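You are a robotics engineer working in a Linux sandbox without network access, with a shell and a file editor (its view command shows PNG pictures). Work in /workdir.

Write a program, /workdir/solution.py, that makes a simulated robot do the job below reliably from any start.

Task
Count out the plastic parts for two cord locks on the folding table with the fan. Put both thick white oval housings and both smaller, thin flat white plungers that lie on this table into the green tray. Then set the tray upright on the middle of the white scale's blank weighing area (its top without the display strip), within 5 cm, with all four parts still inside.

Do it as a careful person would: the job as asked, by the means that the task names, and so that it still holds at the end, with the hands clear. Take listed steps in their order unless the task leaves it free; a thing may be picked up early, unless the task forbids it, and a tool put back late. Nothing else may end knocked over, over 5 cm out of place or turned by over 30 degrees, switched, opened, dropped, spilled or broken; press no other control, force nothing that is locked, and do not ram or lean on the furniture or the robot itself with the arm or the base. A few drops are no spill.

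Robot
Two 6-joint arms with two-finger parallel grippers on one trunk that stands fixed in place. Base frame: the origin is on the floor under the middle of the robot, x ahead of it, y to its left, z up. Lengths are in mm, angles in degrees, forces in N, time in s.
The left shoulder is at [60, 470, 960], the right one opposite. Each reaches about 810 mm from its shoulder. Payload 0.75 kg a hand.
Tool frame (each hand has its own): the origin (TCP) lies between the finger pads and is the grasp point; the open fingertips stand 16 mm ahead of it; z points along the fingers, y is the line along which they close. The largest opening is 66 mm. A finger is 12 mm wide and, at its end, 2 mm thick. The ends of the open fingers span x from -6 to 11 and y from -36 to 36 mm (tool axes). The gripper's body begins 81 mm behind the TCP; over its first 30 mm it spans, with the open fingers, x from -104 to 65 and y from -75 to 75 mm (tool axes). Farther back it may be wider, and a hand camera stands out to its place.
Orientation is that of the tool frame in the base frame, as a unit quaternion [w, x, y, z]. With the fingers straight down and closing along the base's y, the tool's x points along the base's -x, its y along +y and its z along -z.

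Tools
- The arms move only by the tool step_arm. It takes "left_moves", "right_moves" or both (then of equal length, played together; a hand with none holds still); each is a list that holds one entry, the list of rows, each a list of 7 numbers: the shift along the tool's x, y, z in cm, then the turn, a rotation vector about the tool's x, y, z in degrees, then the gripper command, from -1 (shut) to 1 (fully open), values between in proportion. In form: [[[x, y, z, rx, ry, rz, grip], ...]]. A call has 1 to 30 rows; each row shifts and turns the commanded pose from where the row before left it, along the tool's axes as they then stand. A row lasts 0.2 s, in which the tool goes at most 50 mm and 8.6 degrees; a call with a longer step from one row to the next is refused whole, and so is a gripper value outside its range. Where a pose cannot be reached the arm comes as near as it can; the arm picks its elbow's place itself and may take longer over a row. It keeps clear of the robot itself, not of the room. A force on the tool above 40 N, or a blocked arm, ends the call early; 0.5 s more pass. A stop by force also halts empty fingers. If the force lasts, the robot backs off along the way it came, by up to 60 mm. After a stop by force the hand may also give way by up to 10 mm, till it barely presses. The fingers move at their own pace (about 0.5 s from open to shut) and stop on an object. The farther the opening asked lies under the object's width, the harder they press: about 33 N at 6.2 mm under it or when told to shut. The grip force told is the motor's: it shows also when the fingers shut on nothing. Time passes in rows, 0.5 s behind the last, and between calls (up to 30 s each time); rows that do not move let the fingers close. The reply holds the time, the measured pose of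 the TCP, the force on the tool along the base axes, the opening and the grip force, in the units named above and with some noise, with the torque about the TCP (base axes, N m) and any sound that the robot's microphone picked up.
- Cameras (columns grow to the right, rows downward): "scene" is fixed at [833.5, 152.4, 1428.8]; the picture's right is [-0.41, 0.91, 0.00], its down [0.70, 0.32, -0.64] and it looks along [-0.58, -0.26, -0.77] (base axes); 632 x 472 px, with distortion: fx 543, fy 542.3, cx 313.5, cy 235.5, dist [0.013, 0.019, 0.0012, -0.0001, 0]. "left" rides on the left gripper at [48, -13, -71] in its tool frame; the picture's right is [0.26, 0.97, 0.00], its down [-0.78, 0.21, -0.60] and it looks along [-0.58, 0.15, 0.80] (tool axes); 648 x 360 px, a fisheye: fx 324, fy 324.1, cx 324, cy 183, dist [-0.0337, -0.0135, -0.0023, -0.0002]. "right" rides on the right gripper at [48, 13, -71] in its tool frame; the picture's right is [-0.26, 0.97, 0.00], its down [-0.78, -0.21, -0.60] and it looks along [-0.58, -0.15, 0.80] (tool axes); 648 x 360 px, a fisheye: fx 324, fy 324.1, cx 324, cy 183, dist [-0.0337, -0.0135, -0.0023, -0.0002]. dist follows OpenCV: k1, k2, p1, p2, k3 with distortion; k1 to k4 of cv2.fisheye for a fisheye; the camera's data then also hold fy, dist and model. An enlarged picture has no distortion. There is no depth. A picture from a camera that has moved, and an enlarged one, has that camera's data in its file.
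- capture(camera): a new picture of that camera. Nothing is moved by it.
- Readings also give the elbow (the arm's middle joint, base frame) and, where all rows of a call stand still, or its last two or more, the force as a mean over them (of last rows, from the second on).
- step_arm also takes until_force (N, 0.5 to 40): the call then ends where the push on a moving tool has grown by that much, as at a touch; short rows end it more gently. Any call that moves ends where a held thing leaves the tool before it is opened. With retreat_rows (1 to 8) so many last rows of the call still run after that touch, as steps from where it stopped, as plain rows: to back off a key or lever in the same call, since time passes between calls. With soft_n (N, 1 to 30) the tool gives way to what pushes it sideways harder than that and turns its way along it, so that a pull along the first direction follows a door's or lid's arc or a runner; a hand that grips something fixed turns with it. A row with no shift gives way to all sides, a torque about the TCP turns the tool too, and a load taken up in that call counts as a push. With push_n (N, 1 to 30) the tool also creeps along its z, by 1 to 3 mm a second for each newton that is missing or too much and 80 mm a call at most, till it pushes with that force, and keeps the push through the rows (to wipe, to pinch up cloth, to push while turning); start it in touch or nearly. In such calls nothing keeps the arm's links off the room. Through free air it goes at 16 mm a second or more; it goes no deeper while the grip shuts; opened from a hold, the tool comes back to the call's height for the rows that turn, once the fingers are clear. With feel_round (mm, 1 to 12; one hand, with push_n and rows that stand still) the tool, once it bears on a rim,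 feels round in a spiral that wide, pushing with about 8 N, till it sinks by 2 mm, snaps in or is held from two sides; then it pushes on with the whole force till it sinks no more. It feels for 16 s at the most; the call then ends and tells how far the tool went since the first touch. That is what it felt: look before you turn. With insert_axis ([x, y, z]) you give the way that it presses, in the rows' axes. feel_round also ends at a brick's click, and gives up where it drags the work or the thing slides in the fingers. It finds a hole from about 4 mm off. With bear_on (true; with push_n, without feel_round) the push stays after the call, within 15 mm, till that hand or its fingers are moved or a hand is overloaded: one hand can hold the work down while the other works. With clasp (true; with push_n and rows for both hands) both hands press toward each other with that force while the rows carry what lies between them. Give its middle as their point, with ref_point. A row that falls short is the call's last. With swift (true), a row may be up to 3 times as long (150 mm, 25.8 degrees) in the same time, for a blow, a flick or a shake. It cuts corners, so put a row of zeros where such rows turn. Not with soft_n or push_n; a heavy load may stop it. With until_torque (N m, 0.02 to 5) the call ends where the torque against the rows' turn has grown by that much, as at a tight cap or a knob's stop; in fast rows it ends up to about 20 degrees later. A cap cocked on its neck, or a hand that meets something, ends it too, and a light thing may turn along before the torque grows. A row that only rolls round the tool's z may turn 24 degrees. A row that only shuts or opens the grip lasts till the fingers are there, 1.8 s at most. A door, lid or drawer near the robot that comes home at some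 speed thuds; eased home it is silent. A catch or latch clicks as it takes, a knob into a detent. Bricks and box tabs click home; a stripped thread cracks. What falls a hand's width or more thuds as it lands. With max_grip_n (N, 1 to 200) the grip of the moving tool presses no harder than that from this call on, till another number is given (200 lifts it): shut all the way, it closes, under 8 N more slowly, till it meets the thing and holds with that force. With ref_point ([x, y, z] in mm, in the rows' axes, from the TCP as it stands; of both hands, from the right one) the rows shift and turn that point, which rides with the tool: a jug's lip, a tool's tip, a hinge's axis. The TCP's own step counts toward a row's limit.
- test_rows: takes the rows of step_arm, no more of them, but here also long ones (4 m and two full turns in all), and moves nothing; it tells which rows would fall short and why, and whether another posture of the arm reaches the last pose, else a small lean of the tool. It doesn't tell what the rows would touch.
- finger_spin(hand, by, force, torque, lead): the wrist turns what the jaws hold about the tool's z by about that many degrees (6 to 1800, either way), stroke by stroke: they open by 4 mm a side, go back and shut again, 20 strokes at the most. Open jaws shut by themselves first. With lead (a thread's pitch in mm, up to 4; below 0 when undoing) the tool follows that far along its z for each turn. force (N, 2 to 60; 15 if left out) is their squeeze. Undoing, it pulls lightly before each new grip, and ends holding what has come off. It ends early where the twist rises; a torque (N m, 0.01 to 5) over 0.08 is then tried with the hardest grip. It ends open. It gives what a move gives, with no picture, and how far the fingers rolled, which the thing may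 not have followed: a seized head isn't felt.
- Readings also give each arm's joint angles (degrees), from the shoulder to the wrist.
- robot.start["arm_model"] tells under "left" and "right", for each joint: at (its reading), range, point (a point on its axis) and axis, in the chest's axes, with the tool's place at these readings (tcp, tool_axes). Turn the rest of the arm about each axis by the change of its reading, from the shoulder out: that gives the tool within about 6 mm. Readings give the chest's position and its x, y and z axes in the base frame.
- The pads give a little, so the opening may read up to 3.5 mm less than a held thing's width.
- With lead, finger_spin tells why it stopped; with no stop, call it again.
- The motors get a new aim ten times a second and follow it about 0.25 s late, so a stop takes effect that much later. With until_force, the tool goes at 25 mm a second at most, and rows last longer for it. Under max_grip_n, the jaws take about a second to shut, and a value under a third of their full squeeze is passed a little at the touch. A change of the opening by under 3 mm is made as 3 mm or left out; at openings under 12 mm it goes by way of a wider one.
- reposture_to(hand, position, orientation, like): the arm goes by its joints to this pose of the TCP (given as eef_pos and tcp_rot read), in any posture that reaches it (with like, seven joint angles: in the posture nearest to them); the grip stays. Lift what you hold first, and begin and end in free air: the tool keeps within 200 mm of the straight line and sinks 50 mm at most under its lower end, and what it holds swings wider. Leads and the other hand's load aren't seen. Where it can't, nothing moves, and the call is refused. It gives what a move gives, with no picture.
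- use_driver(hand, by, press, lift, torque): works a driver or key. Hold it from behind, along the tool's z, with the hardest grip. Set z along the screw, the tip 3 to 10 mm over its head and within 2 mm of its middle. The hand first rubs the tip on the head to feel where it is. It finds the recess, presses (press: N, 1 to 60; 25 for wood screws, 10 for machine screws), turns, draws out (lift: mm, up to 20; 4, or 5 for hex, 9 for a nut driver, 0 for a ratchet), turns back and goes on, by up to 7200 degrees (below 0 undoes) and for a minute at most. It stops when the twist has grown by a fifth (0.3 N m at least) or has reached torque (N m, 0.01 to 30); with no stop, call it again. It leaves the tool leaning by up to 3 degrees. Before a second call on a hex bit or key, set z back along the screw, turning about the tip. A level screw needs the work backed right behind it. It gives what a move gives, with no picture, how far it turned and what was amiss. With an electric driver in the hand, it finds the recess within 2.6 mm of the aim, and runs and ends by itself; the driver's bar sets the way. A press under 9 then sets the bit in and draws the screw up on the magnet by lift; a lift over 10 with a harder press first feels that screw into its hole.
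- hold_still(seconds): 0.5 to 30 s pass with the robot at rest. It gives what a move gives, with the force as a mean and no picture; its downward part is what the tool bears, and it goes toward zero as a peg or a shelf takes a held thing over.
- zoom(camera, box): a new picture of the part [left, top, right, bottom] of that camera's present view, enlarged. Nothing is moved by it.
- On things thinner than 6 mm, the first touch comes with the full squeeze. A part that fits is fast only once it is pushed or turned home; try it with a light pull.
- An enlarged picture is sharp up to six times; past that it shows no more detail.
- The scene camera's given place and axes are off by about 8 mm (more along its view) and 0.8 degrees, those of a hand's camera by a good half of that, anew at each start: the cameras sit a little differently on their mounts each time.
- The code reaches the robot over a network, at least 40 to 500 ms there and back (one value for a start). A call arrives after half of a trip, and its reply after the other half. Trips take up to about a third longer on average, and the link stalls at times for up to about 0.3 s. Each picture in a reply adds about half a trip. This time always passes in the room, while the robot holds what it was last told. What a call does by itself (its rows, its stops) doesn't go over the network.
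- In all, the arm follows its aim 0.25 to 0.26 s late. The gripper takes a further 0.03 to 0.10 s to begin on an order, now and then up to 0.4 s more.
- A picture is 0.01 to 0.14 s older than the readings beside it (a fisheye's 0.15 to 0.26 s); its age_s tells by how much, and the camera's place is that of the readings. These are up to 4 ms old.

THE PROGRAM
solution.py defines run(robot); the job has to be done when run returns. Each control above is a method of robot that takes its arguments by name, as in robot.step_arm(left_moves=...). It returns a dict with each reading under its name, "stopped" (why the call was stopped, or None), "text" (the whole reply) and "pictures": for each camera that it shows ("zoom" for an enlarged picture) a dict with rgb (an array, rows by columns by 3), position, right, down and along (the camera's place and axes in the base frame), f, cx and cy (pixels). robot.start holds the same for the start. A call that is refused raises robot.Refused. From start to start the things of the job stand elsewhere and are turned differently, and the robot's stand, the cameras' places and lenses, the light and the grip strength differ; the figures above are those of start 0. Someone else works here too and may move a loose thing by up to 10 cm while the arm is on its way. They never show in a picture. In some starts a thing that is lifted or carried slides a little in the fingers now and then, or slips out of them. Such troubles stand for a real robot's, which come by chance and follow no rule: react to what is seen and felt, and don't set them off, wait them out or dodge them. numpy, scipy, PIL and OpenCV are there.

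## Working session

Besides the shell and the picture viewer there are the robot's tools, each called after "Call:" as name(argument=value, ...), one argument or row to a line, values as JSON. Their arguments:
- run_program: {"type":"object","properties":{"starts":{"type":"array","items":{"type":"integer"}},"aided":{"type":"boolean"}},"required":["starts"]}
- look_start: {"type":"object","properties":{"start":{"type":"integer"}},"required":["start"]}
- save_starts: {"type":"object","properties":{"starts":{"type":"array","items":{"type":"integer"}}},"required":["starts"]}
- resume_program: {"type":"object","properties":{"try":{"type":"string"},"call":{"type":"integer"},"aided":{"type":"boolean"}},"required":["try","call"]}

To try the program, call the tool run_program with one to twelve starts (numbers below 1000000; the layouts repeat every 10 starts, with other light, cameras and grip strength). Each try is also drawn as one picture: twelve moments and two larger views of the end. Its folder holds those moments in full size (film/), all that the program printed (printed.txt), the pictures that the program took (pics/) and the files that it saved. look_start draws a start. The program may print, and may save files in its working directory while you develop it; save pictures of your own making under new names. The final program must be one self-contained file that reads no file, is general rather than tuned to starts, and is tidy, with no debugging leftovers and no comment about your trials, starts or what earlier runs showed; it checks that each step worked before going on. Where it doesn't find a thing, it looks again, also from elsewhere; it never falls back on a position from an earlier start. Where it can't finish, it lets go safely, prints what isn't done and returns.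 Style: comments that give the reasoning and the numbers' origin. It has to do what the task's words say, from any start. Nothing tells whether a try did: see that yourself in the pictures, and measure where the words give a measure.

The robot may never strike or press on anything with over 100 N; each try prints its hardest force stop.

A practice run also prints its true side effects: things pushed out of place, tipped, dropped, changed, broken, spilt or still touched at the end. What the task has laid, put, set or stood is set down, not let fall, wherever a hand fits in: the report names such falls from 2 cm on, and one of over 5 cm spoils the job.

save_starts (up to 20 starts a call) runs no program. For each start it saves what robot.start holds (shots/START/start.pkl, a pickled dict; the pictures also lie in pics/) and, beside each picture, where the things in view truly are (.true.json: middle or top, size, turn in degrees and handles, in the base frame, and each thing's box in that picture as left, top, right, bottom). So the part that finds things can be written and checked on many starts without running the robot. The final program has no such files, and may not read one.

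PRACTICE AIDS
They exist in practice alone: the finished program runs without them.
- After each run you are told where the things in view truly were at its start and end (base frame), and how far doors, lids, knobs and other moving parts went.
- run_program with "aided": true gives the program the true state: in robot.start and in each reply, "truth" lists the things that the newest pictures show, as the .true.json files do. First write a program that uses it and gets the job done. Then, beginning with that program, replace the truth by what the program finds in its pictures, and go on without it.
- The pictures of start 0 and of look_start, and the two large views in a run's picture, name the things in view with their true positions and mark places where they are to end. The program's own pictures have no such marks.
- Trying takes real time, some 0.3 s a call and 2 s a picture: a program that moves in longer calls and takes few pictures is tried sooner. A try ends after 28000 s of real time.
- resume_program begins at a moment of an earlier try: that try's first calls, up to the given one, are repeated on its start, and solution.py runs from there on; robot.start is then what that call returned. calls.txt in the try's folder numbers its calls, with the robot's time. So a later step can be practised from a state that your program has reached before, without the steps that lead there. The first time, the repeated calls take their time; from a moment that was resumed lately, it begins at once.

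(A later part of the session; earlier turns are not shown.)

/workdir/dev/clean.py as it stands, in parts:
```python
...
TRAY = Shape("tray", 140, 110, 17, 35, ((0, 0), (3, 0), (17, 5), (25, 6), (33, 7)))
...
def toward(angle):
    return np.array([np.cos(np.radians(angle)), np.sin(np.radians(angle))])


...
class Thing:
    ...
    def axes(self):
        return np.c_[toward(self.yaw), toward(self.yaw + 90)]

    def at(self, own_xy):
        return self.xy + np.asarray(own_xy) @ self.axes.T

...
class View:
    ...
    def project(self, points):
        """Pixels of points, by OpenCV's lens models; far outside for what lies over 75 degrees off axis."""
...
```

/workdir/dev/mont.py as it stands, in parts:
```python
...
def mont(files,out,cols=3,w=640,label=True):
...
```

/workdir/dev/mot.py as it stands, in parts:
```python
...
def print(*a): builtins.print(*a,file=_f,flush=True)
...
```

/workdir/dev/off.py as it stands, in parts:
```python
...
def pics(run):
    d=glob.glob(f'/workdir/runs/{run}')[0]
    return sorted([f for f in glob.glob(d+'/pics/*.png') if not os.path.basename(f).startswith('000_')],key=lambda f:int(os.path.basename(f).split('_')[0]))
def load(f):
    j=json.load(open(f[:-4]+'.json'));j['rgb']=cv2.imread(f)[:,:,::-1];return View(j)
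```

```bash
cd /workdir; sed -n '/call 178 /,/call 286 /p' runs/012_start106/log.txt | cut -c1-240
```

```text
>> choose_grasp  right plunger(432,-166 y163 b0 s0.90 err[-2  3])  call 178 t=215
   cheapest -> C(-0.9 right P([ 401.9 -176.   811.3] h39 t10)   st498)
   move right P([ 401.9 -176.   811.3] h39 t10) err [-1.7  2.7  3.8] F [1.4 0.9 3.3] via P([ 410.1 -124.4  823.5] h43 t1)
   find_outline pic58 -> tray(486,-23 y69 b0 s0.60 err[-4 -2])
   follow -> None
   find_parts pic57 -> [plunger(437,-168 y167 b0 s0.94 err[3 1])]
   cheapest -> C(0.4 right P([ 437.1 -168.1  700. ] h77 t0) 18  st489)
>> pick  C(0.4 right P([ 437.1 -168.1  700. ] h77 t0) 18  st489) call 181 t=223
   move right P([ 437.1 -168.1  760. ] h77 t0) err [-1.8 -1.2 -0.3] F [1.  0.9 5.7] via P([ 418.5 -171.   787.5] h58 t5)
   find_parts pic59 -> [plunger(436,-169 y167 b0 s0.94 err[2 0])]
   move right P([ 436.1 -169.1  734. ] h77 t0) err [ 0.3 -0.9  0.6] F [3.5 4.1 4.6] 
   find_parts pic60 -> [plunger(435,-168 y167 b0 s0.94 err[1 1])]
   move right P([ 434.6 -168.1  714. ] h77 t0) err [ 1.1 -0.4 -0.4] F [5.1 2.7 3.7] 
   find_parts pic61 -> [plunger(434,-167 y167 b0 s0.94 err[0 2])]
   move right P([ 433.6 -167.1  711. ] h77 t0) err [-1.6 -0.1 -0.8] F [-11.3 -10.9   4.7] 
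   touch right [710.2, 709.1, 707.4, 706.3, 705.0, 701.6, 700.0, 699.9, 700.0] xyerr [1.3 1.1] z 700.0 F [-11.   -8.9   8.1]
   FELT 0.0 total -0.3 lean 0
   find_parts pic62 -> [plunger(433,-167 y169 b0 s0.93 err[-1  2])]
   grip right 0 -> 17.4 P([ 437.3 -165.8  699.7] h77 t1)
>> lay_in_tray  C(0.4 right P([ 437.1 -168.1  700. ] h77 t0) 18  st489)  call 199 t=244
   cheapest -> C(28.9 right P([504.7 -20.8 703. ] h45 t24)   st553)
   move right P([ 437.3 -165.8  748. ] h77 t1) err [-2.2 -2.6 -5.1] F [11.2 10.6 -8.3] 
   move right P([ 435.  -168.5  748. ] h77 t0) err [-0.4 -0.2  0. ] F [12.4 11.5 -9. ] 
   move right P([504.7 -20.8 748. ] h45 t24) err [ 1.3 -2.   2.4] F [-10.6 -12.7   5.8] via P([469.5 -94.9 747.7] h62 t12)
   find_outline pic63 -> tray(490,-17 y70 b0 s0.49 err[-2  4])
   follow -> None
   HELD tip [506.  -22.8 750.4] true part [509.0, -28.0, 751.0] tilt 22 foot 747.0 true tray [491.0, -21.0, 717.0] => tray in arm frame [488.  -15.8] believed [497.  -18.5]
   find_outline pic64 -> tray(491,-24 y74 b0 s0.35 err[ 0 -4])
   move right P([498.7 -26.8 748. ] h45 t24) err [-2.6 -2.5 -8.8] F [18.  17.7 -7.5] 
   move right P([498.7 -26.8 715. ] h45 t24) err [1.3 3.  7.5] F [-13.5 -14.5   7. ] 
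   touch right [722.5, 722.7, 716.2, 715.5, 714.0, 713.6, 710.6, 708.2, 706.6, 706.9, 706.0, 705.9, 705.9] xyerr [2.5 2.1] z 706.0 F [8.  9.9 3.4]
   TRUTH moved green parts tray [494.0, -19.0, 717.0] -> [497.0, -22.0, 717.0] -110.0 tilt 0 foot 700.0
   grip right 27 -> 27.2 P([500.7 -24.6 706.2] h46 t26)
>> next_step  call 220 t=265
   TRUTH moved green parts tray [497.0, -22.0, 717.0] -> [493.0, -27.0, 717.0] -111.0 tilt 0 foot 700.0
   move right P([500.7 -24.6 758. ] h46 t26) err [ -3.5  -5.4 -11.3] F [13.3 12.7 -9.7] 
   move right P([497.2 -30.  758. ] h45 t25) err [0.2 0.2 1.6] F [15.1 14.4 -9.5] 
>> look_into_tray  call 223 t=269
>> inspect  tray(497,-18 y74 b0 s0.47 err[4 8]) 260 call 223 t=269
   cheapest -> C(1.6 right P([418.7 -76.3 834.2] h46 t10)   st508)
   move right P([418.7 -76.3 834.2] h46 t10) err [1.6 0.3 1.6] F [14.  14.8 -4.7] via P([458.  -53.2 796.9] h46 t17)
>> find_again  pic65 tray(497,-18 y74 b0 s0.47 err[4 8]) call 225 t=272
   find_outline pic65 -> tray(498,-26 y72 b0 s0.46 err[6 1])
   find_parts pic66 -> [housing(490,12 y133 b3 s0.92 err[-2  3]) plunger(506,-32 y139 b3 s0.91 err[4 6]) housing(484,-44 y82 b3 s0.90 err[2 4])]
>> search  call 226 t=272
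   find_parts pic68 -> [plunger(382,-55 y195 b0 s0.92 err[-1  4])]
>> fetch  plunger(382,-55 y195 b0 s0.92 err[-1  4]) call 228 t=272
>> watch  tray(498,-26 y72 b0 s0.46 err[6 1]) right call 228 t=272
   find_outline pic69 -> tray(510,-28 y75 b0 s0.62 err[18  0])
   find_outline pic70 -> tray(490,-28 y69 b0 s0.62 err[-4  0])
>> choose_grasp  right plunger(382,-55 y195 b0 s0.92 err[-1  4])  call 230 t=272
   cheapest -> C(-0.2 right P([383.  -86.9 811.3] h112 t10)   st526)
   move right P([383.  -86.9 811.3] h112 t10) err [0.3 1.1 4.5] F [-11.9 -16.6   0.4] via P([401.5 -82.4 823.3] h79 t6)
   find_outline pic72 -> tray(490,-28 y69 b0 s0.63 err[-4  0])
   follow -> None
   find_outline pic71 -> tray(503,-22 y72 b0 s0.38 err[10  6])
   find_parts pic71 -> [plunger(386,-57 y201 b0 s0.93 err[3 2])]
   cheapest -> C(3.6 right P([386.4 -57.1 700. ] h101 t10) 19  st508)
>> pick  C(3.6 right P([386.4 -57.1 700. ] h101 t10) 19  st508) call 233 t=280
   move right P([388.4 -67.3 759.1] h101 t10) err [-2.4 -2.1 -1. ] F [3.2 4.9 4.5] via P([385.9 -76.7 787.2] h106 t1)
   find_parts pic73 -> [plunger(383,-61 y201 b0 s0.91 err[ 0 -2])]
   move right P([383.9 -65.9 733.7] h101 t10) err [ 1.  -1.1 -0.1] F [ 0.5 -0.5  5. ] 
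   find_parts pic74 -> [plunger(381,-59 y201 b0 s0.92 err[-2  0])]
   move right P([381.2 -58.1 714.2] h101 t10) err [1.3 0.6 0.9] F [-10.8 -13.9   6.9] 
   find_parts pic75 -> [plunger(381,-58 y201 b0 s0.92 err[-2  1])]
   move right P([380.7 -57.1 711.2] h101 t10) err [-0.5  2.1  1.6] F [-6.3 -9.4  6.5] 
   touch right [712.7, 710.0, 708.5, 706.7, 703.0, 700.7, 699.8, 699.8, 699.7] xyerr [1.2 1. ] z 699.8 F [-8.2 -8.9  6.8]
   FELT -1.1 total -1.2 lean 10
   find_parts pic76 -> [plunger(380,-57 y201 b0 s0.90 err[-3  2])]
   grip right 0 -> 17.4 P([382.9 -55.7 700.6] h101 t10)
>> lay_in_tray  C(3.6 right P([386.4 -57.1 700. ] h101 t10) 19  st508)  call 251 t=301
   cheapest -> C(34.6 right P([512.8 -62.5 703. ] h42 t24)   st530)
   move right P([382.9 -55.7 748. ] h101 t10) err [-2.4 -2.2 -4.5] F [12.1 13.5 -8.7] 
   move right P([380.5 -57.9 748. ] h101 t10) err [-0.5 -0.9 -1.1] F [10.1 10.6 -8.9] 
   move right P([512.8 -62.5 748. ] h42 t24) err [-0.4  0.1  2.3] F [-14.3 -12.6   5.5] via P([446.1 -61.3 747.4] h72 t15)
   find_outline pic77 -> tray(494,-22 y69 b0 s0.58 err[-2  4])
   follow -> tray(508,-16 y72 b0 s0.38 err[12 10])
   cheapest -> C(35.8 right P([517.3 -56.5 703. ] h42 t24)   st537)
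   find_outline pic78 -> tray(494,-22 y69 b0 s0.58 err[-2  4])
   follow -> None
   HELD tip [512.4 -62.4 750.3] true part [518.0, -66.0, 750.0] tilt 12 foot 747.0 true tray [496.0, -25.0, 717.0] => tray in arm frame [490.4 -21.4] believed [507.5 -15.5]
   find_outline pic79 -> tray(494,-28 y72 b0 s0.22 err[-2 -2])
   move right P([503.8 -68.5 748. ] h42 t24) err [ 0.2 -2.3 -4.7] F [18.2 13.8 -8.3] 
   move right P([503.8 -68.5 715. ] h42 t24) err [1.3 1.7 5.1] F [-11.5 -11.    5.6] 
   TRUTH moved green parts tray [497.0, -31.0, 719.0] -> [497.0, -35.0, 718.0] -115.0 tilt 0 foot 700.0
   touch right [720.1, 719.4, 717.4, 716.7, 716.2, 714.6, 711.8, 708.6, 707.3, 707.1, 707.1, 707.0] xyerr [2.4 1.5] z 707.0 F [3.8 3.6 5.6]
   TRUTH moved green parts tray [500.0, -34.0, 717.0] -> [503.0, -38.0, 717.0] -115.0 tilt 0 foot 700.0
   grip right 27 -> 27.2 P([505.6 -66.5 707.2] h43 t26)
>> next_step  call 272 t=324
   TRUTH moved green parts tray [503.0, -38.0, 717.0] -> [500.0, -40.0, 717.0] -115.0 tilt 0 foot 700.0
   move right P([505.6 -66.5 758. ] h43 t26) err [-2.1 -3.9 -9.2] F [11.8 10.5 -8.9] 
   move right P([503.5 -70.4 758. ] h42 t24) err [0.2 0.3 0.9] F [15.3 12.6 -9.5] 
>> look_into_tray  call 275 t=328
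>> inspect  tray(508,-16 y72 b0 s0.38 err[ 8 24]) 260 call 275 t=328
   cheapest -> C(1.6 right P([428.7 -72.6 834.2] h45 t10)   st518)
   move right P([428.7 -72.6 834.2] h45 t10) err [1.8 0.7 3.1] F [ 5.1  3.2 -7.5] via P([465.7 -71.9 795.8] h44 t17)
>> find_again  pic80 tray(508,-16 y72 b0 s0.38 err[ 8 24]) call 277 t=330
   find_outline pic80 -> tray(497,-38 y68 b0 s0.37 err[-3  2])
   cheapest -> C(1.6 right P([417.4 -94.  834.2] h45 t10)   st495)
   move right P([417.4 -94.  834.2] h45 t10) err [-2.2 -0.7 -1.3] F [14.8 15.7 -3.7] via P([424.  -83.  835.7] h45 t10)
>> find_again  pic81 tray(497,-38 y68 b0 s0.37 err[-3  2]) call 279 t=333
   find_outline pic81 -> tray(508,-36 y69 b0 s0.44 err[8 4])
   find_parts pic82 -> [housing(497,1 y131 b3 s0.92 err[-1  5]) plunger(511,-42 y135 b3 s0.91 err[3 6]) housing(488,-52 y77 b3 s0.90 err[2 4]) plunger(516,-70 y135 b3 s0.88 err[6 6])]
>> carry_tray  call 280 t=333
>> inspect  scale(524,190 y-2 b0 s0.96 err[4 0]) 340 call 280 t=333
   cheapest -> C(0.0 left P([427.8 224.3 918.6] h-31 t0)   st481)
   move right P([ 265.1 -289.7  933.1] h70 t20) err [0.8 1.5 3.6] F [ 9.2  8.7 -0.6] via P([ 340.1 -192.4  882.9] h57 t15)
   move left P([427.8 224.3 918.6] h-31 t0) err [ 1.1 -0.1 -7.9] F [-15.5   9.6  -3.3] via P([346.6 256.8 927.5] h-45 t11)
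>> find_again  pic83 scale(524,190 y-2 b0 s0.96 err[4 0]) call 283 t=342
   find_outline pic83 -> scale(521,192 y3 b0 s0.90 err[1 2])
>> choose_tray_move  call 283 t=342
   cheapest -> None
   cheapest -> C(4.6 right P([469.  -12.5 714.1] h74 t25)  (90, 0, -1, 22) st530)
>> watch  scale(521,192 y3 b0 s0.90 err[1 2]) right call 283 t=342
   move left P([265.3 289.8 933.1] h-30 t20) err [-0.3  1.   6.3] F [ 9.9 -7.3  3.4] via P([347.  257.  921.6] h-31 t9)
   find_outline pic84 -> scale(516,194 y3 b0 s0.94 err[-4  4])
   find_outline pic85 -> scale(524,190 y-2 b0 s0.97 err[4 0])
>> grasp_tray  right [90 0 -1 22] call 286 t=347
```

```bash
cd /workdir; ls runs/012_start106/pics | head -8; ls runs/012_start106/pics | wc -l; ls runs/012_start106/film; sed -n 195,232p runs/012_start106/calls.txt | cut -c1-200; cat dev/off.py; cat dev/mont.py
```

```text
000_left.json
000_left.png
000_right.json
000_right.png
000_scene.json
000_scene.png
001_left.json
001_left.png
208
00_0s.png
01_33s.png
02_73s.png
03_99s.png
04_138s.png
05_176s.png
06_235s.png
07_280s.png
08_325s.png
09_365s.png
10_427s.png
11_466s.png
195 239.1 s step_arm
196 239.9 s step_arm
197 240.8 s step_arm
198 240.9 s capture
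199 243.7 s step_arm
200 245.3 s step_arm
201 246.1 s step_arm
202 249.1 s step_arm
203 249.2 s capture
204 250.0 s capture
205 250.9 s step_arm
206 252.2 s step_arm
207 253.0 s step_arm
208 254.0 s step_arm
209 254.8 s step_arm
210 255.7 s step_arm
211 256.5 s step_arm
212 257.4 s step_arm
213 258.2 s step_arm
214 259.1 s step_arm
215 259.9 s step_arm
216 260.8 s step_arm
217 261.6 s step_arm
218 262.5 s step_arm
219 263.3 s step_arm
220 265.2 s step_arm
221 266.8 s step_arm
222 267.6 s step_arm
223 269.3 s step_arm
224 271.5 s step_arm
225 271.7 s capture
226 272.4 s zoom
227 273.4 s capture
228 273.7 s zoom
229 274.7 s capture
230 275.4 s capture
231 280.0 s step_arm
232 280.1 s capture
import json,glob,sys,os,time
exec(''.join(open(f'/workdir/dev/{n}.py').read() for n in('p1_things','p2_vision','p3_arm','p4_plan','p5_job')))
from mont import mont
from geo import truth
np.set_printoptions(precision=1,suppress=True,linewidth=200)
def pics(run):
    d=glob.glob(f'/workdir/runs/{run}')[0]
    return sorted([f for f in glob.glob(d+'/pics/*.png') if not os.path.basename(f).startswith('000_')],key=lambda f:int(os.path.basename(f).split('_')[0]))
def load(f):
    j=json.load(open(f[:-4]+'.json'));j['rgb']=cv2.imread(f)[:,:,::-1];return View(j)
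import sys,cv2,numpy as np
def mont(files,out,cols=3,w=640,label=True):
    ims=[]
    for f in files:
        im=cv2.imread(f) if isinstance(f,str) else f
        s=w/im.shape[1]
        im=cv2.resize(im,(w,int(round(im.shape[0]*s))),interpolation=cv2.INTER_AREA if s<1 else cv2.INTER_CUBIC)
        if label and isinstance(f,str): cv2.putText(im,f.split('/')[-1][:-4],(5,16),0,.5,(255,0,255),1)
        ims.append(im)
    rows=[]
    for i in range(0,len(ims),cols):
        r=ims[i:i+cols];h=max(a.shape[0] for a in r)
        r=[np.pad(a,((0,h-a.shape[0]),(0,0),(0,0))) for a in r]
        while len(r)<cols: r.append(np.zeros((h,w,3),np.uint8))
        rows.append(np.hstack(r))
    cv2.imwrite(out,np.vstack(rows))
if __name__=='__main__':
    mont(sys.argv[4:],sys.argv[1],int(sys.argv[2]),int(sys.argv[3]))
```

```bash
cd /workdir; sed -n '/call 286 /,$p' runs/012_start106/log.txt | cut -c1-240 | grep -v "^   move.*h-\?[0-9]* t[0-9]*) err.*xxx" | head -120
```

```text
>> grasp_tray  right [90 0 -1 22] call 286 t=347
   move right P([406.2 -88.  809.5] h74 t25) err [-3.3 -0.8 -8.5] F [ -8.5 -12.5   2.6] via P([ 336.1 -188.1  873. ] h72 t23)
   find_outline pic86 -> tray(510,-26 y72 b0 s0.34 err[10 14])
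   move right P([459.4 -15.3 748.6] h77 t25) err [-0.2 -1.2 -0.6] F [-13.1 -15.2   4. ] via P([431.2 -52.1 774.8] h75 t24)
   find_outline pic87 -> tray(515,-30 y72 b0 s0.30 err[15 10])
   move right P([465.4 -18.3 744.1] h77 t25) err [ 0.  -0.4  0.3] F [-13.7 -14.6   4.5] 
   TRUTH moved green parts tray [500.0, -40.0, 717.0] -> [511.0, -29.0, 718.0] -116.0 tilt 1 foot 700.0
   move right P([472.3 -11.5 723.2] h77 t25) err [ 5.1  6.1 17. ] F [-13.8 -15.7  14.1] 
   TRUTH moved green parts tray [511.0, -29.0, 718.0] -> [528.0, -35.0, 717.0] -115.0 tilt 0 foot 700.0
   move right P([475.3  -8.5 714.1] h77 t25) err [-1.5 -1.  -8.9] F [-9.2 -7.3 10.8] 
   TRUTH moved green parts tray [528.0, -35.0, 717.0] -> [525.0, -31.0, 717.0] -113.0 tilt 0 foot 700.0
   grip right 0 -> 1.7 P([474.5  -9.9 706.3] h77 t24)
   TRUTH moved green parts tray [525.0, -31.0, 717.0] -> [520.0, -36.0, 741.0] -112.0 tilt 2 foot 721.0
   move right P([474.5  -9.9 747.3] h77 t24) err [ -4.4  -6.3 -16.8] F [ 13.1  15.2 -10.3] 
   TRUTH moved green parts tray [520.0, -36.0, 741.0] -> [520.0, -36.0, 759.0] -112.0 tilt 2 foot 739.0
   move right P([470.1 -16.2 747.3] h76 t23) err [-0.4 -0.5  1.4] F [ 14.2  17.8 -10.2] 
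   find_outline pic88 -> scale(524,190 y-2 b0 s0.94 err[4 0])
   follow -> None
   TRUTH moved green parts tray [520.0, -36.0, 759.0] -> [490.0, -32.0, 758.0] -112.0 tilt 2 foot 738.0
   move right P([439.  -11.5 748.2] h77 t23) err [ 0.4 -1.  -0.7] F [14.9 17.5 -7.5] 
   TRUTH moved green parts tray [490.0, -32.0, 758.0] -> [460.0, -29.0, 760.0] -112.0 tilt 0 foot 742.0
   move right P([408.3  -6.4 747.8] h77 t24) err [ 0.5 -1.7  1.5] F [13.7 17.  -8. ] 
   TRUTH moved green parts tray [460.0, -29.0, 760.0] -> [429.0, -22.0, 758.0] -112.0 tilt 0 foot 740.0
   move right P([377.6  -1.2 747.3] h77 t25) err [-0.3  0.7 -0.4] F [10.8 17.4 -7.9] 
   find_outline pic89 -> scale(524,190 y-2 b0 s0.96 err[4 0])
   follow -> None
   TRUTH moved green parts tray [428.0, -22.0, 758.0] -> [430.0, -22.0, 733.0] -113.0 tilt 1 foot 714.0
   move right P([377.6  -1.2 716.3] h77 t25) err [0.7 1.4 5.3] F [-5.6 -9.9  7.5] 
   TRUTH moved green parts tray [431.0, -21.0, 732.0] -> [429.0, -24.0, 728.0] -113.0 tilt 1 foot 709.0
   TRUTH moved green parts tray [428.0, -25.0, 726.0] -> [429.0, -21.0, 725.0] -113.0 tilt 1 foot 706.0
   TRUTH moved green parts tray [428.0, -21.0, 722.0] -> [428.0, -23.0, 719.0] -113.0 tilt 1 foot 700.0
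   touch right [721.6, 720.3, 716.7, 714.2, 713.5, 713.0, 710.7, 707.4, 707.3, 706.5, 706.3, 706.3] xyerr [1.9 2.7] z 706.3 F [4.4 8.2 7.4]
   TRUTH moved green parts tray [431.0, -21.0, 718.0] -> [436.0, -24.0, 717.0] -112.0 tilt 0 foot 700.0
   grip right 14 -> 14.0 P([378.7  -0.8 705.1] h77 t26)
   TRUTH moved green parts tray [436.0, -24.0, 717.0] -> [442.0, -27.0, 717.0] -111.0 tilt 0 foot 700.0
   grip right 28 -> 27.4 P([380.8  -1.8 705.7] h77 t26)
   move right P([365.9 -16.6 748.9] h77 t26) err [-1.6 -0.3 -4.7] F [ 8.  13.1 -9.6] 
>> next_step  call 317 t=387
   move right P([364.3 -17.  758. ] h77 t26) err [-0.5  0.2  0. ] F [  7.9  12.1 -10. ] 
>> look_into_tray  call 319 t=390
>> inspect  tray(418,-22 y72 b0 s0.30 err[-23   5]) 260 call 319 t=390
   cheapest -> C(0.0 right P([360.9 -67.6 848.8] h51 t0)   st519)
   move left P([265.1 289.7 933.1] h-70 t20) err [-1.8 -1.2 -3.9] F [-10.1   4.8  -5.6] via P([264.8 290.5 936.2] h-50 t19)
   move right P([360.9 -67.6 848.8] h51 t0) err [1.1 0.2 2.6] F [-13.3 -16.3   0.5] via P([361.5 -42.2 802.5] h63 t13)
>> find_again  pic90 tray(418,-22 y72 b0 s0.30 err[-23   5]) call 322 t=396
   find_outline pic90 -> tray(438,-25 y72 b0 s0.41 err[-4  2])
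   find_parts pic91 -> [housing(488,2 y82 b3 s0.92 err[4 8]) plunger(418,-19 y131 b3 s0.92 err[3 3]) housing(400,-46 y133 b3 s0.86 err[4 2]) plunger(423,35 y99 b3 s0.83 err[0 3])]
>> carry_tray  call 323 t=396
>> inspect  scale(521,192 y3 b0 s0.90 err[1 2]) 340 call 323 t=396
   cheapest -> C(0.0 left P([424.9 225.9 918.6] h-31 t0)   st478)
   move right P([ 265.1 -289.7  933.1] h70 t20) err [-0.8  1.6  3.3] F [10.2  8.4 -0.2] via P([ 313.5 -178.7  892. ] h61 t10)
   move left P([424.9 225.9 918.6] h-31 t0) err [-0.4  0.5 -2.4] F [-11.9   8.6  -2. ] via P([343.8 257.4 923.7] h-50 t10)
>> find_again  pic92 scale(521,192 y3 b0 s0.90 err[1 2]) call 326 t=405
   find_outline pic92 -> scale(521,193 y3 b0 s0.90 err[1 3])
>> choose_tray_move  call 326 t=405
   cheapest -> C(3.8 left P([393.9 -15.9 713. ] h-111 t17)  (90, 0, 1, 12) st532)
>> watch  scale(521,193 y3 b0 s0.90 err[1 3]) left call 326 t=405
   find_outline pic93 -> scale(514,160 y-6 b0 s0.12 err[ -6 -30])
   find_outline pic94 -> scale(524,190 y-2 b0 s0.97 err[4 0])
   move left P([512.3 295.6 824.1] h-111 t17) err [-0.1 -2.3  1. ] F [ 4.3 -1.6  4.9] via P([467.9 262.1 869.7] h-70 t8)
   find_outline pic95 -> scale(524,192 y3 b0 s0.78 err[4 2])
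>> grasp_tray  left [90 0 1 12] call 330 t=412
   move left P([384.7  60.1 821.3] h-111 t17) err [ 2.9  2.3 -0.1] F [-11.1  14.2   1.9] via P([448.4 176.7 823.2] h-111 t17)
   find_outline pic96 -> tray(444,-28 y70 b0 s0.55 err[ 2 -1])
   move left P([395.5  -7.7 749.4] h-112 t17) err [ 0.4  0.2 -1. ] F [-13.1  20.1   3.2] via P([391.5  27.4 785.3] h-111 t17)
   find_outline pic97 -> tray(440,-26 y70 b0 s0.49 err[0 0])
   move left P([393.1  -7.5 744.6] h-112 t17) err [-0.9  1.7 -1.3] F [ 5.2 -5.9  4.2] 
   move left P([395.9 -13.6 722.6] h-112 t17) err [ 0.  -0.5 -0.1] F [-10.7  17.4   6.4] 
   move left P([397.1 -16.2 713. ] h-112 t17) err [0.  0.1 0.8] F [-12.4  17.6   6.7] 
   TRUTH moved green parts tray [441.0, -27.0, 717.0] -> [446.0, -31.0, 720.0] -113.0 tilt 3 foot 700.0
   grip left 0 -> 1.7 P([397.9 -17.7 713.9] h-112 t17)
   TRUTH moved green parts tray [446.0, -31.0, 720.0] -> [444.0, -30.0, 753.0] -113.0 tilt 3 foot 733.0
   move left P([397.9 -17.7 754.9] h-112 t17) err [-1.8  0.6 -7.2] F [ 12.9 -16.6 -10.1] 
   TRUTH moved green parts tray [444.0, -30.0, 753.0] -> [443.0, -27.0, 759.0] -113.0 tilt 2 foot 739.0
   move left P([396.2 -17.  754.9] h-112 t17) err [-1.9  3.  -1.3] F [-2.3  2.2 -7.2] 
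   find_outline pic98 -> scale(524,190 y0 b0 s0.96 err[4 0])
   follow -> None
   TRUTH moved green parts tray [442.0, -26.0, 759.0] -> [458.0, 1.0, 761.0] -113.0 tilt 2 foot 741.0
   move left P([409.2  16.8 753.7] h-112 t16) err [ 0.7 -2.6  2. ] F [ 14.7 -19.6  -7.5] 
   TRUTH moved green parts tray [458.0, 1.0, 761.0] -> [473.0, 34.0, 759.0] -113.0 tilt 2 foot 739.0
   move left P([424.3  47.5 753.9] h-112 t17) err [-0.2  0.   0.2] F [ 14.9 -16.9  -7.5] 
   TRUTH moved green parts tray [473.0, 34.0, 759.0] -> [487.0, 63.0, 760.0] -113.0 tilt 2 foot 740.0
   move left P([439.3  78.3 754.1] h-112 t17) err [-0.  -1.5  0.5] F [ 14.7 -14.9  -7.7] 
   TRUTH moved green parts tray [487.0, 63.0, 760.0] -> [501.0, 95.0, 759.0] -113.0 tilt 2 foot 739.0
   move left P([454.3 109.1 754.3] h-112 t17) err [-1.  -0.2 -0.6] F [ 15.5 -13.3  -7.7] 
   TRUTH moved green parts tray [501.0, 95.0, 759.0] -> [518.0, 127.0, 761.0] -113.0 tilt 2 foot 740.0
   move left P([469.3 139.9 754.5] h-112 t17) err [0.2 0.9 1. ] F [ 15.9 -13.   -8.3] 
   TRUTH moved green parts tray [518.0, 127.0, 761.0] -> [533.0, 156.0, 760.0] -113.0 tilt 2 foot 740.0
   move left P([484.3 170.6 754.7] h-112 t17) err [ 0.5 -0.7  0.1] F [ 15.6 -10.5  -8.5] 
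   TRUTH moved green parts tray [533.0, 156.0, 760.0] -> [548.0, 186.0, 760.0] -113.0 tilt 3 foot 740.0
   move left P([499.4 201.4 754.9] h-112 t17) err [ 0.5 -1.6  0.2] F [13.8 -8.9 -9.5] 
   find_outline pic99 -> scale(524,190 y-2 b0 s0.75 err[4 0])
   follow -> None
   TRUTH moved green parts tray [548.0, 186.0, 760.0] -> [545.0, 189.0, 748.0] -113.0 tilt 2 foot 728.0
   move left P([499.4 201.4 741.9] h-112 t17) err [-2.2  1.5  1.1] F [-9.1  3.1  3. ] 
   TRUTH moved green parts tray [550.0, 186.0, 742.0] -> [547.0, 186.0, 738.0] -113.0 tilt 3 foot 718.0
   touch left [742.9, 741.5, 740.3, 739.1, 737.6, 736.2, 733.1, 732.7, 732.5] xyerr [-0.5 -1.3] z 732.5 F [-10.    4.2   7.3]
   grip left 14 -> 13.7 P([498.8 201.3 730.8] h-112 t17)
   grip left 28 -> 27.7 P([498.8 201.4 730.5] h-112 t17)
   move left P([492.8 214.1 776.4] h-112 t17) err [ 0.6 -0.8  0.3] F [14.1 -7.3 -7.4] 
>> next_step  call 362 t=452
>> look_into_tray  call 363 t=454
>> inspect  tray(542,192 y70 b18 s0.49 err[-5  6]) 340 call 363 t=454
   cheapest -> C(0.0 left P([445.1 224.8 936.6] h-30 t0)   st501)
   move left P([445.1 224.8 936.6] h-30 t0) err [ 0.4 -1.2 -0.5] F [-1.3  1.5 -9.7] via P([468.6 220.5 856.4] h-70 t9)
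>> find_again  pic100 tray(542,192 y70 b18 s0.49 err[-5  6]) call 365 t=458
   find_outline pic100 -> tray(549,183 y70 b18 s0.50 err[ 2 -3])
>> find_again  pic100 scale(524,192 y3 b0 s0.78 err[4 2]) call 365 t=458
   find_outline pic100 -> scale(521,190 y3 b0 s0.61 err[1 0])
   find_outline pic100 -> tray(549,183 y70 b18 s0.50 err[ 2 -3])
   find_parts pic101 -> [housing(575,214 y79 b21 s0.97 err[0 3]) plunger(521,193 y128 b21 s0.94 err[2 1]) housing(509,165 y129 b21 s0.91 err[3 0]) plunger(531,246 y92 b21 s0.77 err[-1  1])]
   move left P([265.3 289.9 933.1] h-25 t20) err [-0.4  1.4  3.8] F [ 9.4 -8.6  3.4] via P([355.3 256.7 934.3] h-28 t10)
   move right P([ 265.1 -289.7  933.1] h65 t20) err [-0.7 -0.6  3.7] F [6.6 2.3 4.6] via P([ 264.7 -288.9  934.7] h67 t20)
```

```bash
cd /workdir/dev; cat p2_vision.py
```

```text
# ---------------------------------------------------------------------------------------- seeing

def grid(middle, half, step):
    """Points round `middle`, indexed [row along y, column along x]."""
    nx, ny = np.ceil(np.broadcast_to(half, 2) / step).astype(int)
    return middle + step * np.stack(np.meshgrid(np.arange(-nx, nx + 1), np.arange(-ny, ny + 1)), -1)


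def disc(radius):
    return cv2.getStructuringElement(cv2.MORPH_ELLIPSE, (2 * radius + 1, 2 * radius + 1))


def correlate(layer, kernel):
    return cv2.filter2D(layer, -1, kernel.astype(np.float32), borderType=cv2.BORDER_CONSTANT)


class View:
    """One picture with its camera. `shift` corrects the camera's stated place."""

    def __init__(self, picture, shift=0.0):
        self.rgb = cv2.GaussianBlur(np.asarray(picture["rgb"], np.float32), (0, 0), 0.8)
        self.position = np.asarray(picture["position"], float) + shift
        self.axes = np.array([picture["right"], picture["down"], picture["along"]], float).T
        self.focal = np.array([picture["f"], picture.get("fy", picture["f"])])
        self.centre = np.array([picture["cx"], picture["cy"]])
        self.fisheye = picture.get("model") == "fisheye"
        self.dist = picture.get("dist", np.zeros(5))

    def project(self, points):
        """Pixels of points, by OpenCV's lens models; far outside for what lies over 75 degrees off axis."""
        x, y, z = np.moveaxis((points - self.position) @ self.axes, -1, 0)
        r = np.hypot(x, y) + 1e-9
        angle = np.minimum(np.arctan2(r, z), 1.31)
        if self.fisheye:
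            gain = angle * np.polyval([*self.dist[::-1], 1], angle ** 2) / r
            u, v = x * gain, y * gain
        else:
            k1, k2, p1, p2, k3 = self.dist
            x, y = x * np.tan(angle) / r, y * np.tan(angle) / r
            r2 = x * x + y * y
            gain = np.polyval([k3, k2, k1, 1], r2)
            u = x * gain + 2 * p1 * x * y + p2 * (r2 + 2 * x * x)
            v = y * gain + 2 * p2 * x * y + p1 * (r2 + 2 * y * y)
        return np.where((angle < 1.31)[..., None], np.stack([u, v], -1) * self.focal + self.centre, -1e4)

    def from_above(self, layer, xy, z):
        """A layer of the picture laid out on the grid `xy` in the plane at height z; 0 where unseen."""
        pixels = self.project(np.dstack([xy, np.full(xy.shape[:2], z)])).astype(np.float32)
        return cv2.remap(layer.astype(np.float32), pixels, None, cv2.INTER_LINEAR)

    def box_round(self, point, radius):
        """The zoom box that holds a level circle round the point; None if that is out of view."""
        angles = np.radians(np.arange(0, 360, 30))
        pixels = self.project(point + radius * np.c_[np.cos(angles), np.sin(angles), 0 * angles])
        size = self.rgb.shape[1::-1]
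        low, high = np.clip(pixels.min(0), 0, size), np.clip(pixels.max(0), 0, size)
        return [int(v) for v in (*low, *high)] if (high - low).min() >= 16 else None

    # Colours are judged by ratios, and brightness against the picture's own, as exposure and cast vary.

    @cached_property
    def value(self):
        return self.rgb.max(2) + 1

    @cached_property
    def brightness(self):
        return self.value / np.percentile(self.value, 90)

    @cached_property
    def paleness(self):
        """The weakest channel: high for white alone, low for yellow, green and the black robot."""
        return self.rgb.min(2)

    @cached_property
    def yellowness(self):
        """About 0.5 on the table, 0.2 where it is overexposed, and near 0 on white."""
        return (self.rgb[..., :2].min(2) - self.rgb[..., 2]) / self.value

    @cached_property
    def green(self):
        r, g, b = np.moveaxis(self.rgb, 2, 0) / self.value
        return ramp(g - r, 0.06, 0.16) * ramp(g - b, 0.0, 0.06) * ramp(self.brightness, 0.12, 0.22)

    @cached_property
    def table(self):
        r, g, _ = np.moveaxis(self.rgb, 2, 0) / self.value
        return ramp(self.yellowness, 0.12, 0.2) * ramp(g - r, 0.1, 0.02) * ramp(self.brightness, 0.3, 0.45)

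    @cached_property
    def white(self):
        return (ramp(self.yellowness, 0.18, 0.1) * ramp(self.paleness / self.value, 0.58, 0.7)
                * ramp(self.brightness, 0.5, 0.68) * (1 - self.green))

    def whiter_than_ground(self, middle, z):
        """The blue that a pixel has beyond the share which the ground round `middle` has.

        Yellow and green are both poor in blue, so this holds in glare and in shadow.
        """
        blue, rest = self.rgb[..., 2], self.rgb[..., :2].max(2) + 1
        share, lit = (self.from_above(layer, grid(middle, 28, 1.5), z) for layer in (blue / rest, self.value))
        ground = np.percentile(np.append(share[(lit > 100) & (share < 0.9)], 0), 70)
        ground = np.clip(ground + 0.03, 0.5, 0.85)
        return np.clip((blue - ground * rest) / (1 - ground), 0, blue)


def find_outline(view, guess, half, turning=90, apart_from=None):
    """The tray, the scale or the fan's foot, within `half` of the guessed place and `turning` of its turn.

    The score is about the share of the outline that shows the thing's colour inside and not outside.
    What the black robot hides counts neither way, so a partly hidden thing is still placed rightly.
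    """
    shape, best = guess.shape, guess
    own, other = (view.green, view.table + view.white) if shape is TRAY else (view.white, view.table)
    reach = np.hypot(shape.length, shape.width) / 2 + shape.height + 15
    # A few degrees of camera error stretch a picture by some per cent, hence the bands' widths.
    for step, band, span in ((6, 18, half), (3, 10, 24), (1.5, shape.length / 25, 6)):
        xy = grid(best.xy, span + reach, step)
        inner, outer = (view.from_above(layer, xy, best.top) for layer in (own, other))
        allowed = ((np.abs(xy - best.xy) <= span) & (np.abs(xy - guess.xy) <= half)).all(-1)
        if apart_from:
            allowed &= apart_from.beside(xy) > shape.width / 3
        # Where only one straight edge shows, a faint pull toward the guess settles the place along it.
        bias = np.where(allowed, -0.01 * norm((xy - guess.xy) / half), -9)
        yaws = guess.yaw + np.arange(-turning, turning + 1, 7.5) if step > 2 else best.yaw + np.arange(-6, 7, 1.5)
        tried = []
        for yaw in yaws if turning else [guess.yaw]:
            d = replace(best, yaw=yaw).outlines_from(view.position, grid(best.xy, reach, step)).min(0)
            edge = -np.sign(d) * ramp(np.abs(d), 0, 0.4 * band) * ramp(np.abs(d), 1.5 * band, 0.6 * band)
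            inside, outside, body = (k / k.sum() for k in (edge.clip(0), (-edge).clip(0), d < -band))
            # Both colours have to show, and no table may show through the thing.
            score = (np.sqrt((correlate(inner, inside) * correlate(outer, outside)).clip(0))
                     - 0.5 * correlate(inner, outside) - correlate(outer, 0.5 * inside + body) + bias)
            i = np.unravel_index(np.argmax(score), score.shape)
            tried.append(replace(guess, xy=xy[i], yaw=yaw, score=float(score[i])))
        best = max(tried, key=lambda thing: thing.score)
    return best


def face_scale(view, scale):
    """The scale with its x pointing away from the display, or None if the dark tare button isn't seen."""
    xy = grid(scale.xy, 140, 1.5)
    pale = view.from_above(view.paleness, xy, scale.top)
    # The button is 19 mm across and has white all round it, which a fingertip in front of the scale has not.
    around = cv2.erode(pale, disc(12) - np.pad(disc(10), 2))
    spots = (around - correlate(pale, disc(5) / disc(5).sum())) / (pale.max() + 1)
    ways = [scale, replace(scale, yaw=scale.yaw + 180)]
    darkness = [spots[norm(xy - way.at(TARE_BUTTON)) < 12].max() for way in ways]
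    return ways[int(np.argmax(darkness))] if max(darkness) > max(0.15, 2 * min(darkness)) else None


def find_table(views, xy):
    """How far inside the table's edge each point of a 4 mm grid lies; small things on it count as table."""
    bare = np.any([view.from_above(view.table * (view.yellowness > 0.3), xy, TABLE_Z) > 0.5 for view in views], 0)
    top = ndimage.binary_fill_holes(cv2.morphologyEx(bare.astype(np.uint8), cv2.MORPH_CLOSE, disc(15)))
    return 4 * ndimage.distance_transform_edt(top)


def find_posts(views, xy, open_table):
    """Where white things stand up from the open table.

    From its foot to 90 mm up such a place looks white in some steep view (in a flat one the table's own
    glare would too), and no view shows the table through it.
    """
    standing, empty = np.zeros((2, *xy.shape[:2]), bool)
    for view in views:
        whitish = (view.paleness > 0.55 * view.value) & (view.brightness > 0.4) & (view.yellowness < 0.22)
        whitish = ndimage.binary_fill_holes(whitish & (view.green < 0.5))
        column = np.all([view.from_above(whitish, xy, TABLE_Z + h) > 0.5 for h in (20, 45, 70, 90)], 0)
        standing |= ndimage.binary_erosion(column, disc(2)) & (norm(xy - view.position[:2]) < 300)
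        empty |= ndimage.binary_erosion(view.from_above(view.table, xy, TABLE_Z + 50) > 0.5, disc(2))
    places = xy[standing & open_table & ~empty]
    return [Thing(POST, place) for place in 20.0 * np.unique(np.round(places / 20), axis=0)]


def find_specks(view):
    """Pale spots of about a part's size with table round them, likeliest first."""
    xy = grid(FIELD_MIDDLE, FIELD_HALF, 2)
    pale, table, bright = (view.from_above(layer, xy, TABLE_Z + 4)
                           for layer in (view.paleness, view.table, view.brightness))
    # The top hat keeps what is under 40 mm across, so a part stands out even against the scale's edge.
    raised = cv2.morphologyEx(pale, cv2.MORPH_TOPHAT, disc(10))
    mask = (raised > np.maximum(30, 0.45 * cv2.dilate(raised, disc(6)))) & (bright > 0.4)
    labels, _ = ndimage.label(cv2.morphologyEx(mask.astype(np.uint8), cv2.MORPH_CLOSE, disc(1)))
    specks = []
    for number, cut in enumerate(ndimage.find_objects(labels), 1):
        extent = 2 * max(c.stop - c.start for c in cut)
        cut = tuple(slice(max(c.start - 7, 0), c.stop + 7) for c in cut)
        blob = (labels[cut] == number).astype(np.uint8)
        area = 4 * blob.sum()
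        # From half a plunger up to three parts that touch.
        if 70 <= area <= 1500 and extent <= 80:
            on_table = table[cut][cv2.dilate(blob, disc(6)) > cv2.dilate(blob, disc(2))].mean()
            if on_table > 0.35:
                likeness = on_table * min(area, 250) * raised[cut][blob > 0].mean()
                specks.append((likeness, xy[cut][blob > 0].mean(0)))
    return [place for _, place in sorted(specks, key=lambda speck: -speck[0])]


def part_template(part, eye, step):
    """A part's whiteness from the eye, drawn in the plane of its top, and the mask of what is compared."""
    xy = grid(part.xy, 20, step)
    outlines = part.outlines_from(eye, xy)
    # The lower half lies in shade.
    whole, lit = outlines.min(0), outlines[:len(outlines) // 2].min(0)
    picture = 0.5 * ramp(whole, 0.5, -0.5) + 0.5 * ramp(lit, 0.5, -0.5)
    for side in (-0.5, 0.5):
        hole = part.at([side * HOLE_PITCH, PLUNGER_HOLES_OFF_AXIS * (part.shape is PLUNGER)])
        picture -= 0.7 * ramp(norm(xy - hole) - HOLE_RADIUS, 0.5, -0.5)
    return picture, (whole < 2.0).astype(float)


def find_parts(view, middle, half, base=TABLE_Z, least=0.68):
    """The parts within `half` of `middle`, best first, by normalised correlation with their pictures."""
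    step, white = 0.5, view.whiter_than_ground(middle, base)

    def match(shape, xy, yaws):
        pale = view.from_above(white, xy, base + shape.height) - 100
        scores = []
        for yaw in yaws:
            picture, mask = part_template(Thing(shape, middle, yaw, base), view.position, step)
            mask /= mask.sum()
            picture -= (picture * mask).sum()
            # The added 10 grey levels of spread keep grain on an even ground from matching.
            spread = correlate(pale * pale, mask) - correlate(pale, mask) ** 2 + 10 ** 2
            scores.append(correlate(pale, picture * mask) / np.sqrt(spread * (picture ** 2 * mask).sum()))
        return np.max(scores, 0), yaws[np.argmax(scores, 0)]

    candidates = []
    xy = grid(middle, half + 16, step)
    for shape, period in ((HOUSING, 180), (PLUNGER, 360)):
        score, yaw = match(shape, xy, np.arange(0, period, 15.0))
        peaks = (score == ndimage.maximum_filter(score, 13)) & (score > least - 0.1)
        for i in zip(*np.nonzero(peaks & (np.abs(xy - middle) <= half).all(-1))):
            near = grid(xy[i], 22, step)
            fine, fine_yaw = match(shape, near, yaw[i] + np.arange(-10, 11, 2.0))
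            j = np.unravel_index(np.argmax(fine * (norm(near - xy[i]) <= 2)), fine.shape)
            candidates.append(Thing(shape, near[j], fine_yaw[j], base, float(fine[j])))
    parts = []
    for part in sorted(candidates, key=lambda thing: -thing.score):
        if part.score > least and all(other.beside(part.xy) > 4 for other in parts):
            parts.append(part)
    return parts
```

```bash
cd /workdir/dev; cat > t_ov.py <<'E'
from off import *
P=pics('012_start106')
mont([P[85],P[86],P[89],P[90],P[95],P[96]],'/tmp/m.png',2,760)
E
python3 t_ov.py; grep -n "find_mount_error" ../runs/012_start106/log.txt
```

```text
3:   find_mount_error pic1 -> [[ 3.2  3.7 -0.9] 0.8]
4:   find_mount_error pic2 -> [[ 2.5 -2.   4.3] 1.0]
6:   find_mount_error pic3 -> [[ 2.8  3.7 -0.5] 1.0]
```

View /tmp/m.png

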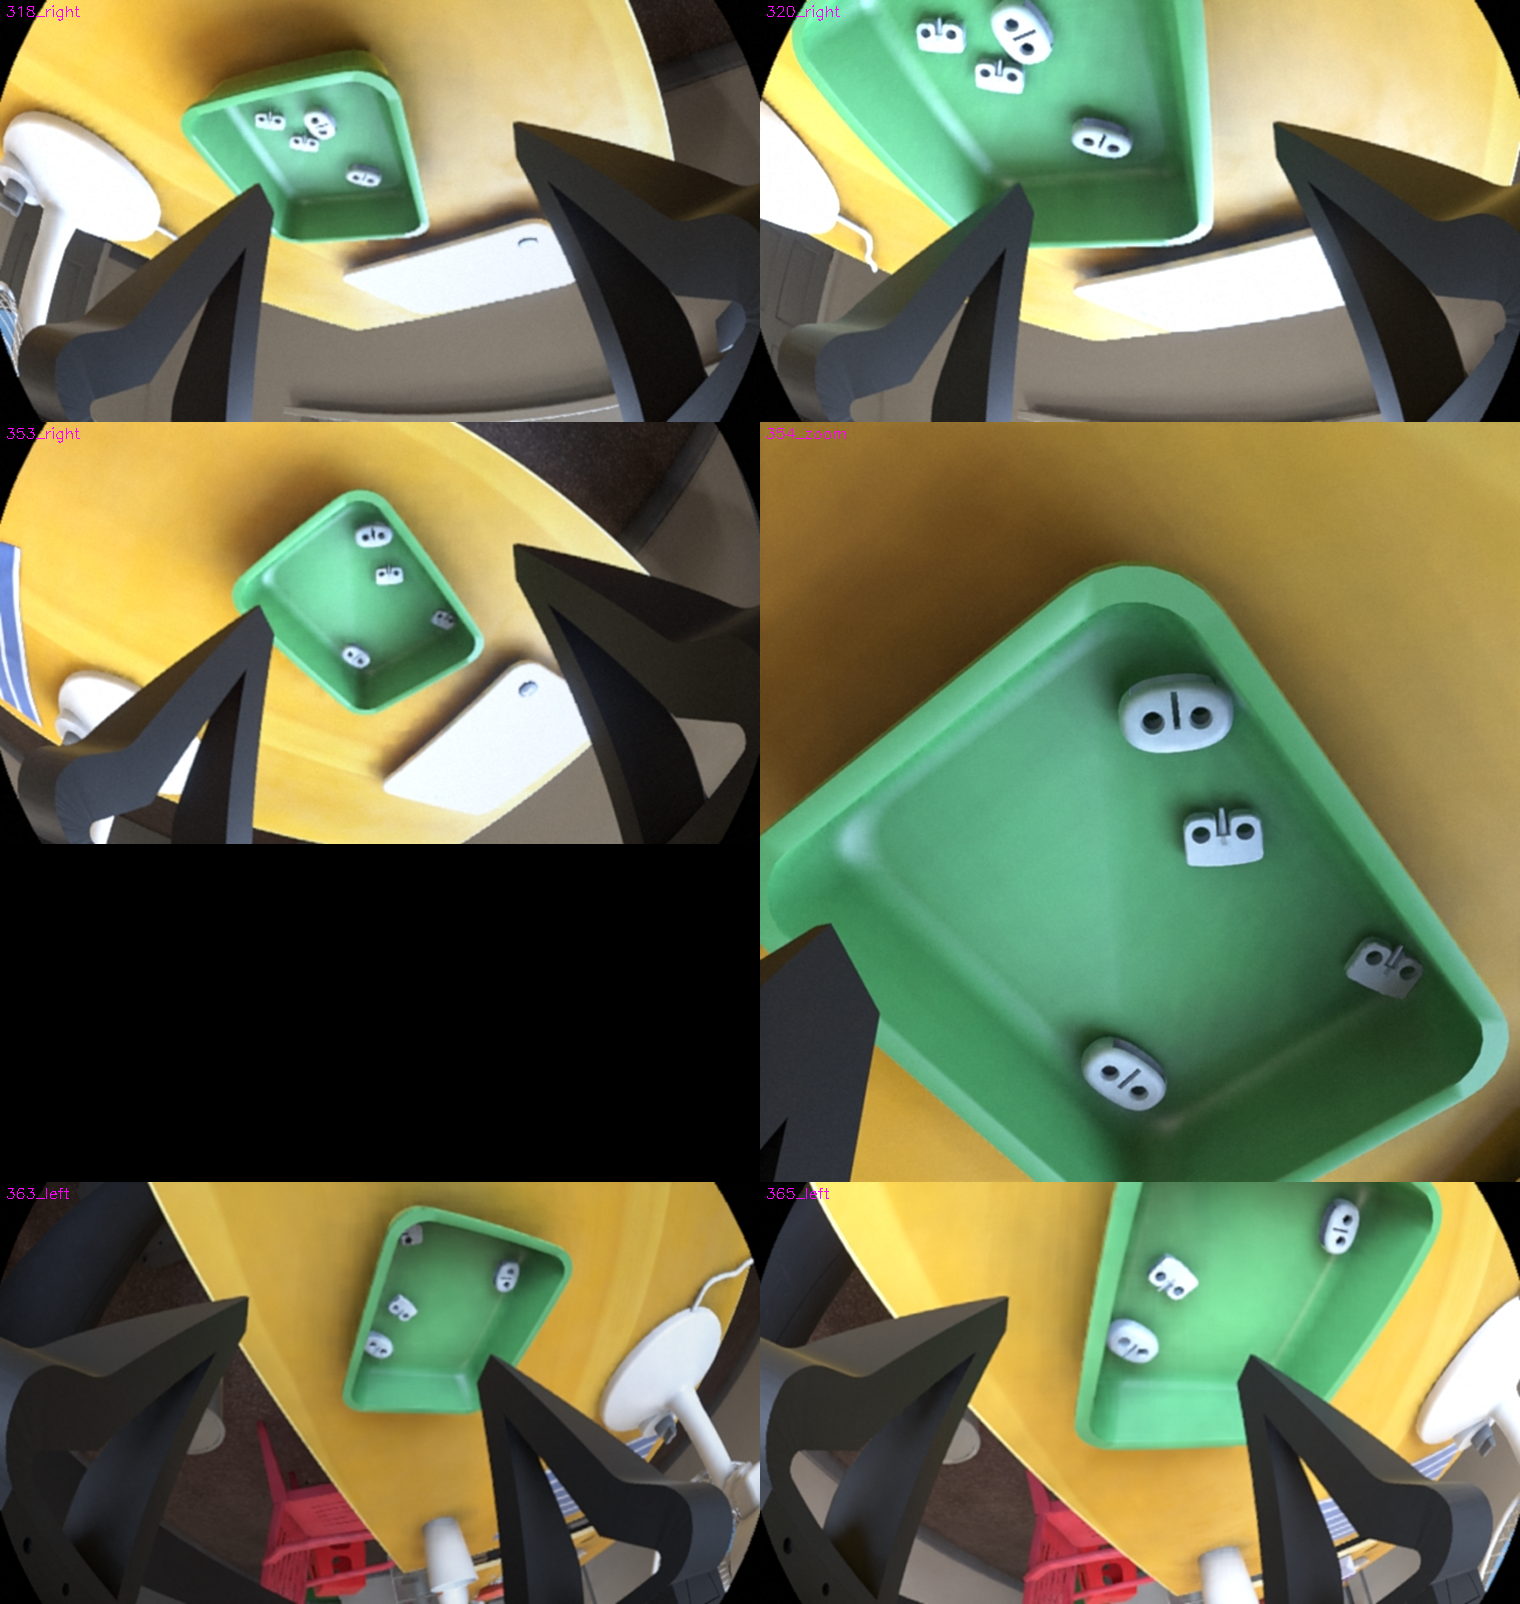

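```bash
cd /workdir/dev; cat > t_ov.py <<'E'
from off import *
P=pics('012_start106')
def outline(t,inset=0,z=None):
    s=t.shape;pts=[]
    for cx,cy,a0 in((1,1,0),(-1,1,90),(-1,-1,180),(1,-1,270)):
        for a in np.linspace(a0,a0+90,8):
            pts.append(np.array([cx*(s.length/2-s.corner),cy*(s.width/2-s.corner)])+(s.corner-inset)*toward(a))
    pts=np.array(pts+pts[:1]);pts=np.concatenate([np.linspace(a,b,10) for a,b in zip(pts,pts[1:])])
    return np.c_[t.at(pts),np.full(len(pts),t.top if z is None else z)]
def draw(im,v,pts,c,s=2):
    uv=v.project(pts)*s
    for a,b in zip(uv,uv[1:]):
        if a[0]>-5000 and b[0]>-5000: cv2.line(im,tuple(int(x) for x in a),tuple(int(x) for x in b),c,1)
if __name__=='__main__':
  ims=[]
  for n,est in((86,(510,-26,72)),(87,(515,-30,72))):
    f=P[n-1];j=json.load(open(f[:-4]+'.json'));print({k:j[k] for k in j if k not in('rgb',)})
    v=load(f)
    # tool axes from camera axes
    cam=np.array([[-0.26,0.97,0],[-0.78,-0.21,-0.60],[-0.58,-0.15,0.80]]).T
    R=v.axes@np.linalg.inv(cam)
    v.position=v.position+R@np.array([2.5,-2,4.3])+0.6*Z
    im=cv2.resize(cv2.imread(f),None,fx=2,fy=2)
    draw(im,v,outline(Thing(TRAY,np.array(est[:2],float),est[2])),(0,0,255))
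    draw(im,v,outline(Thing(TRAY,np.array([500.,-40]),65)),(255,0,0))
    ims.append(im)
  mont(ims,'/tmp/m.png',1,1100)
E
python3 t_ov.py
```

```text
{'position': [353.8, -147.0, 861.7], 'right': [-0.8201, 0.5632, -0.101], 'down': [0.2134, 0.4646, 0.8595], 'along': [0.531, 0.6832, -0.5012], 'f': 324.0, 'cx': 324.0, 'cy': 183.0, 'fy': 324.1, 'dist': [-0.0337, -0.0135, -0.0023, -0.0002], 'model': 'fisheye', 'age_s': 0.24}
{'position': [411.9, -77.5, 807.3], 'right': [-0.8447, 0.5253, -0.1022], 'down': [0.1811, 0.4604, 0.869], 'along': [0.5036, 0.7156, -0.4841], 'f': 324.0, 'cx': 324.0, 'cy': 183.0, 'fy': 324.1, 'dist': [-0.0337, -0.0135, -0.0023, -0.0002], 'model': 'fisheye', 'age_s': 0.231}
```

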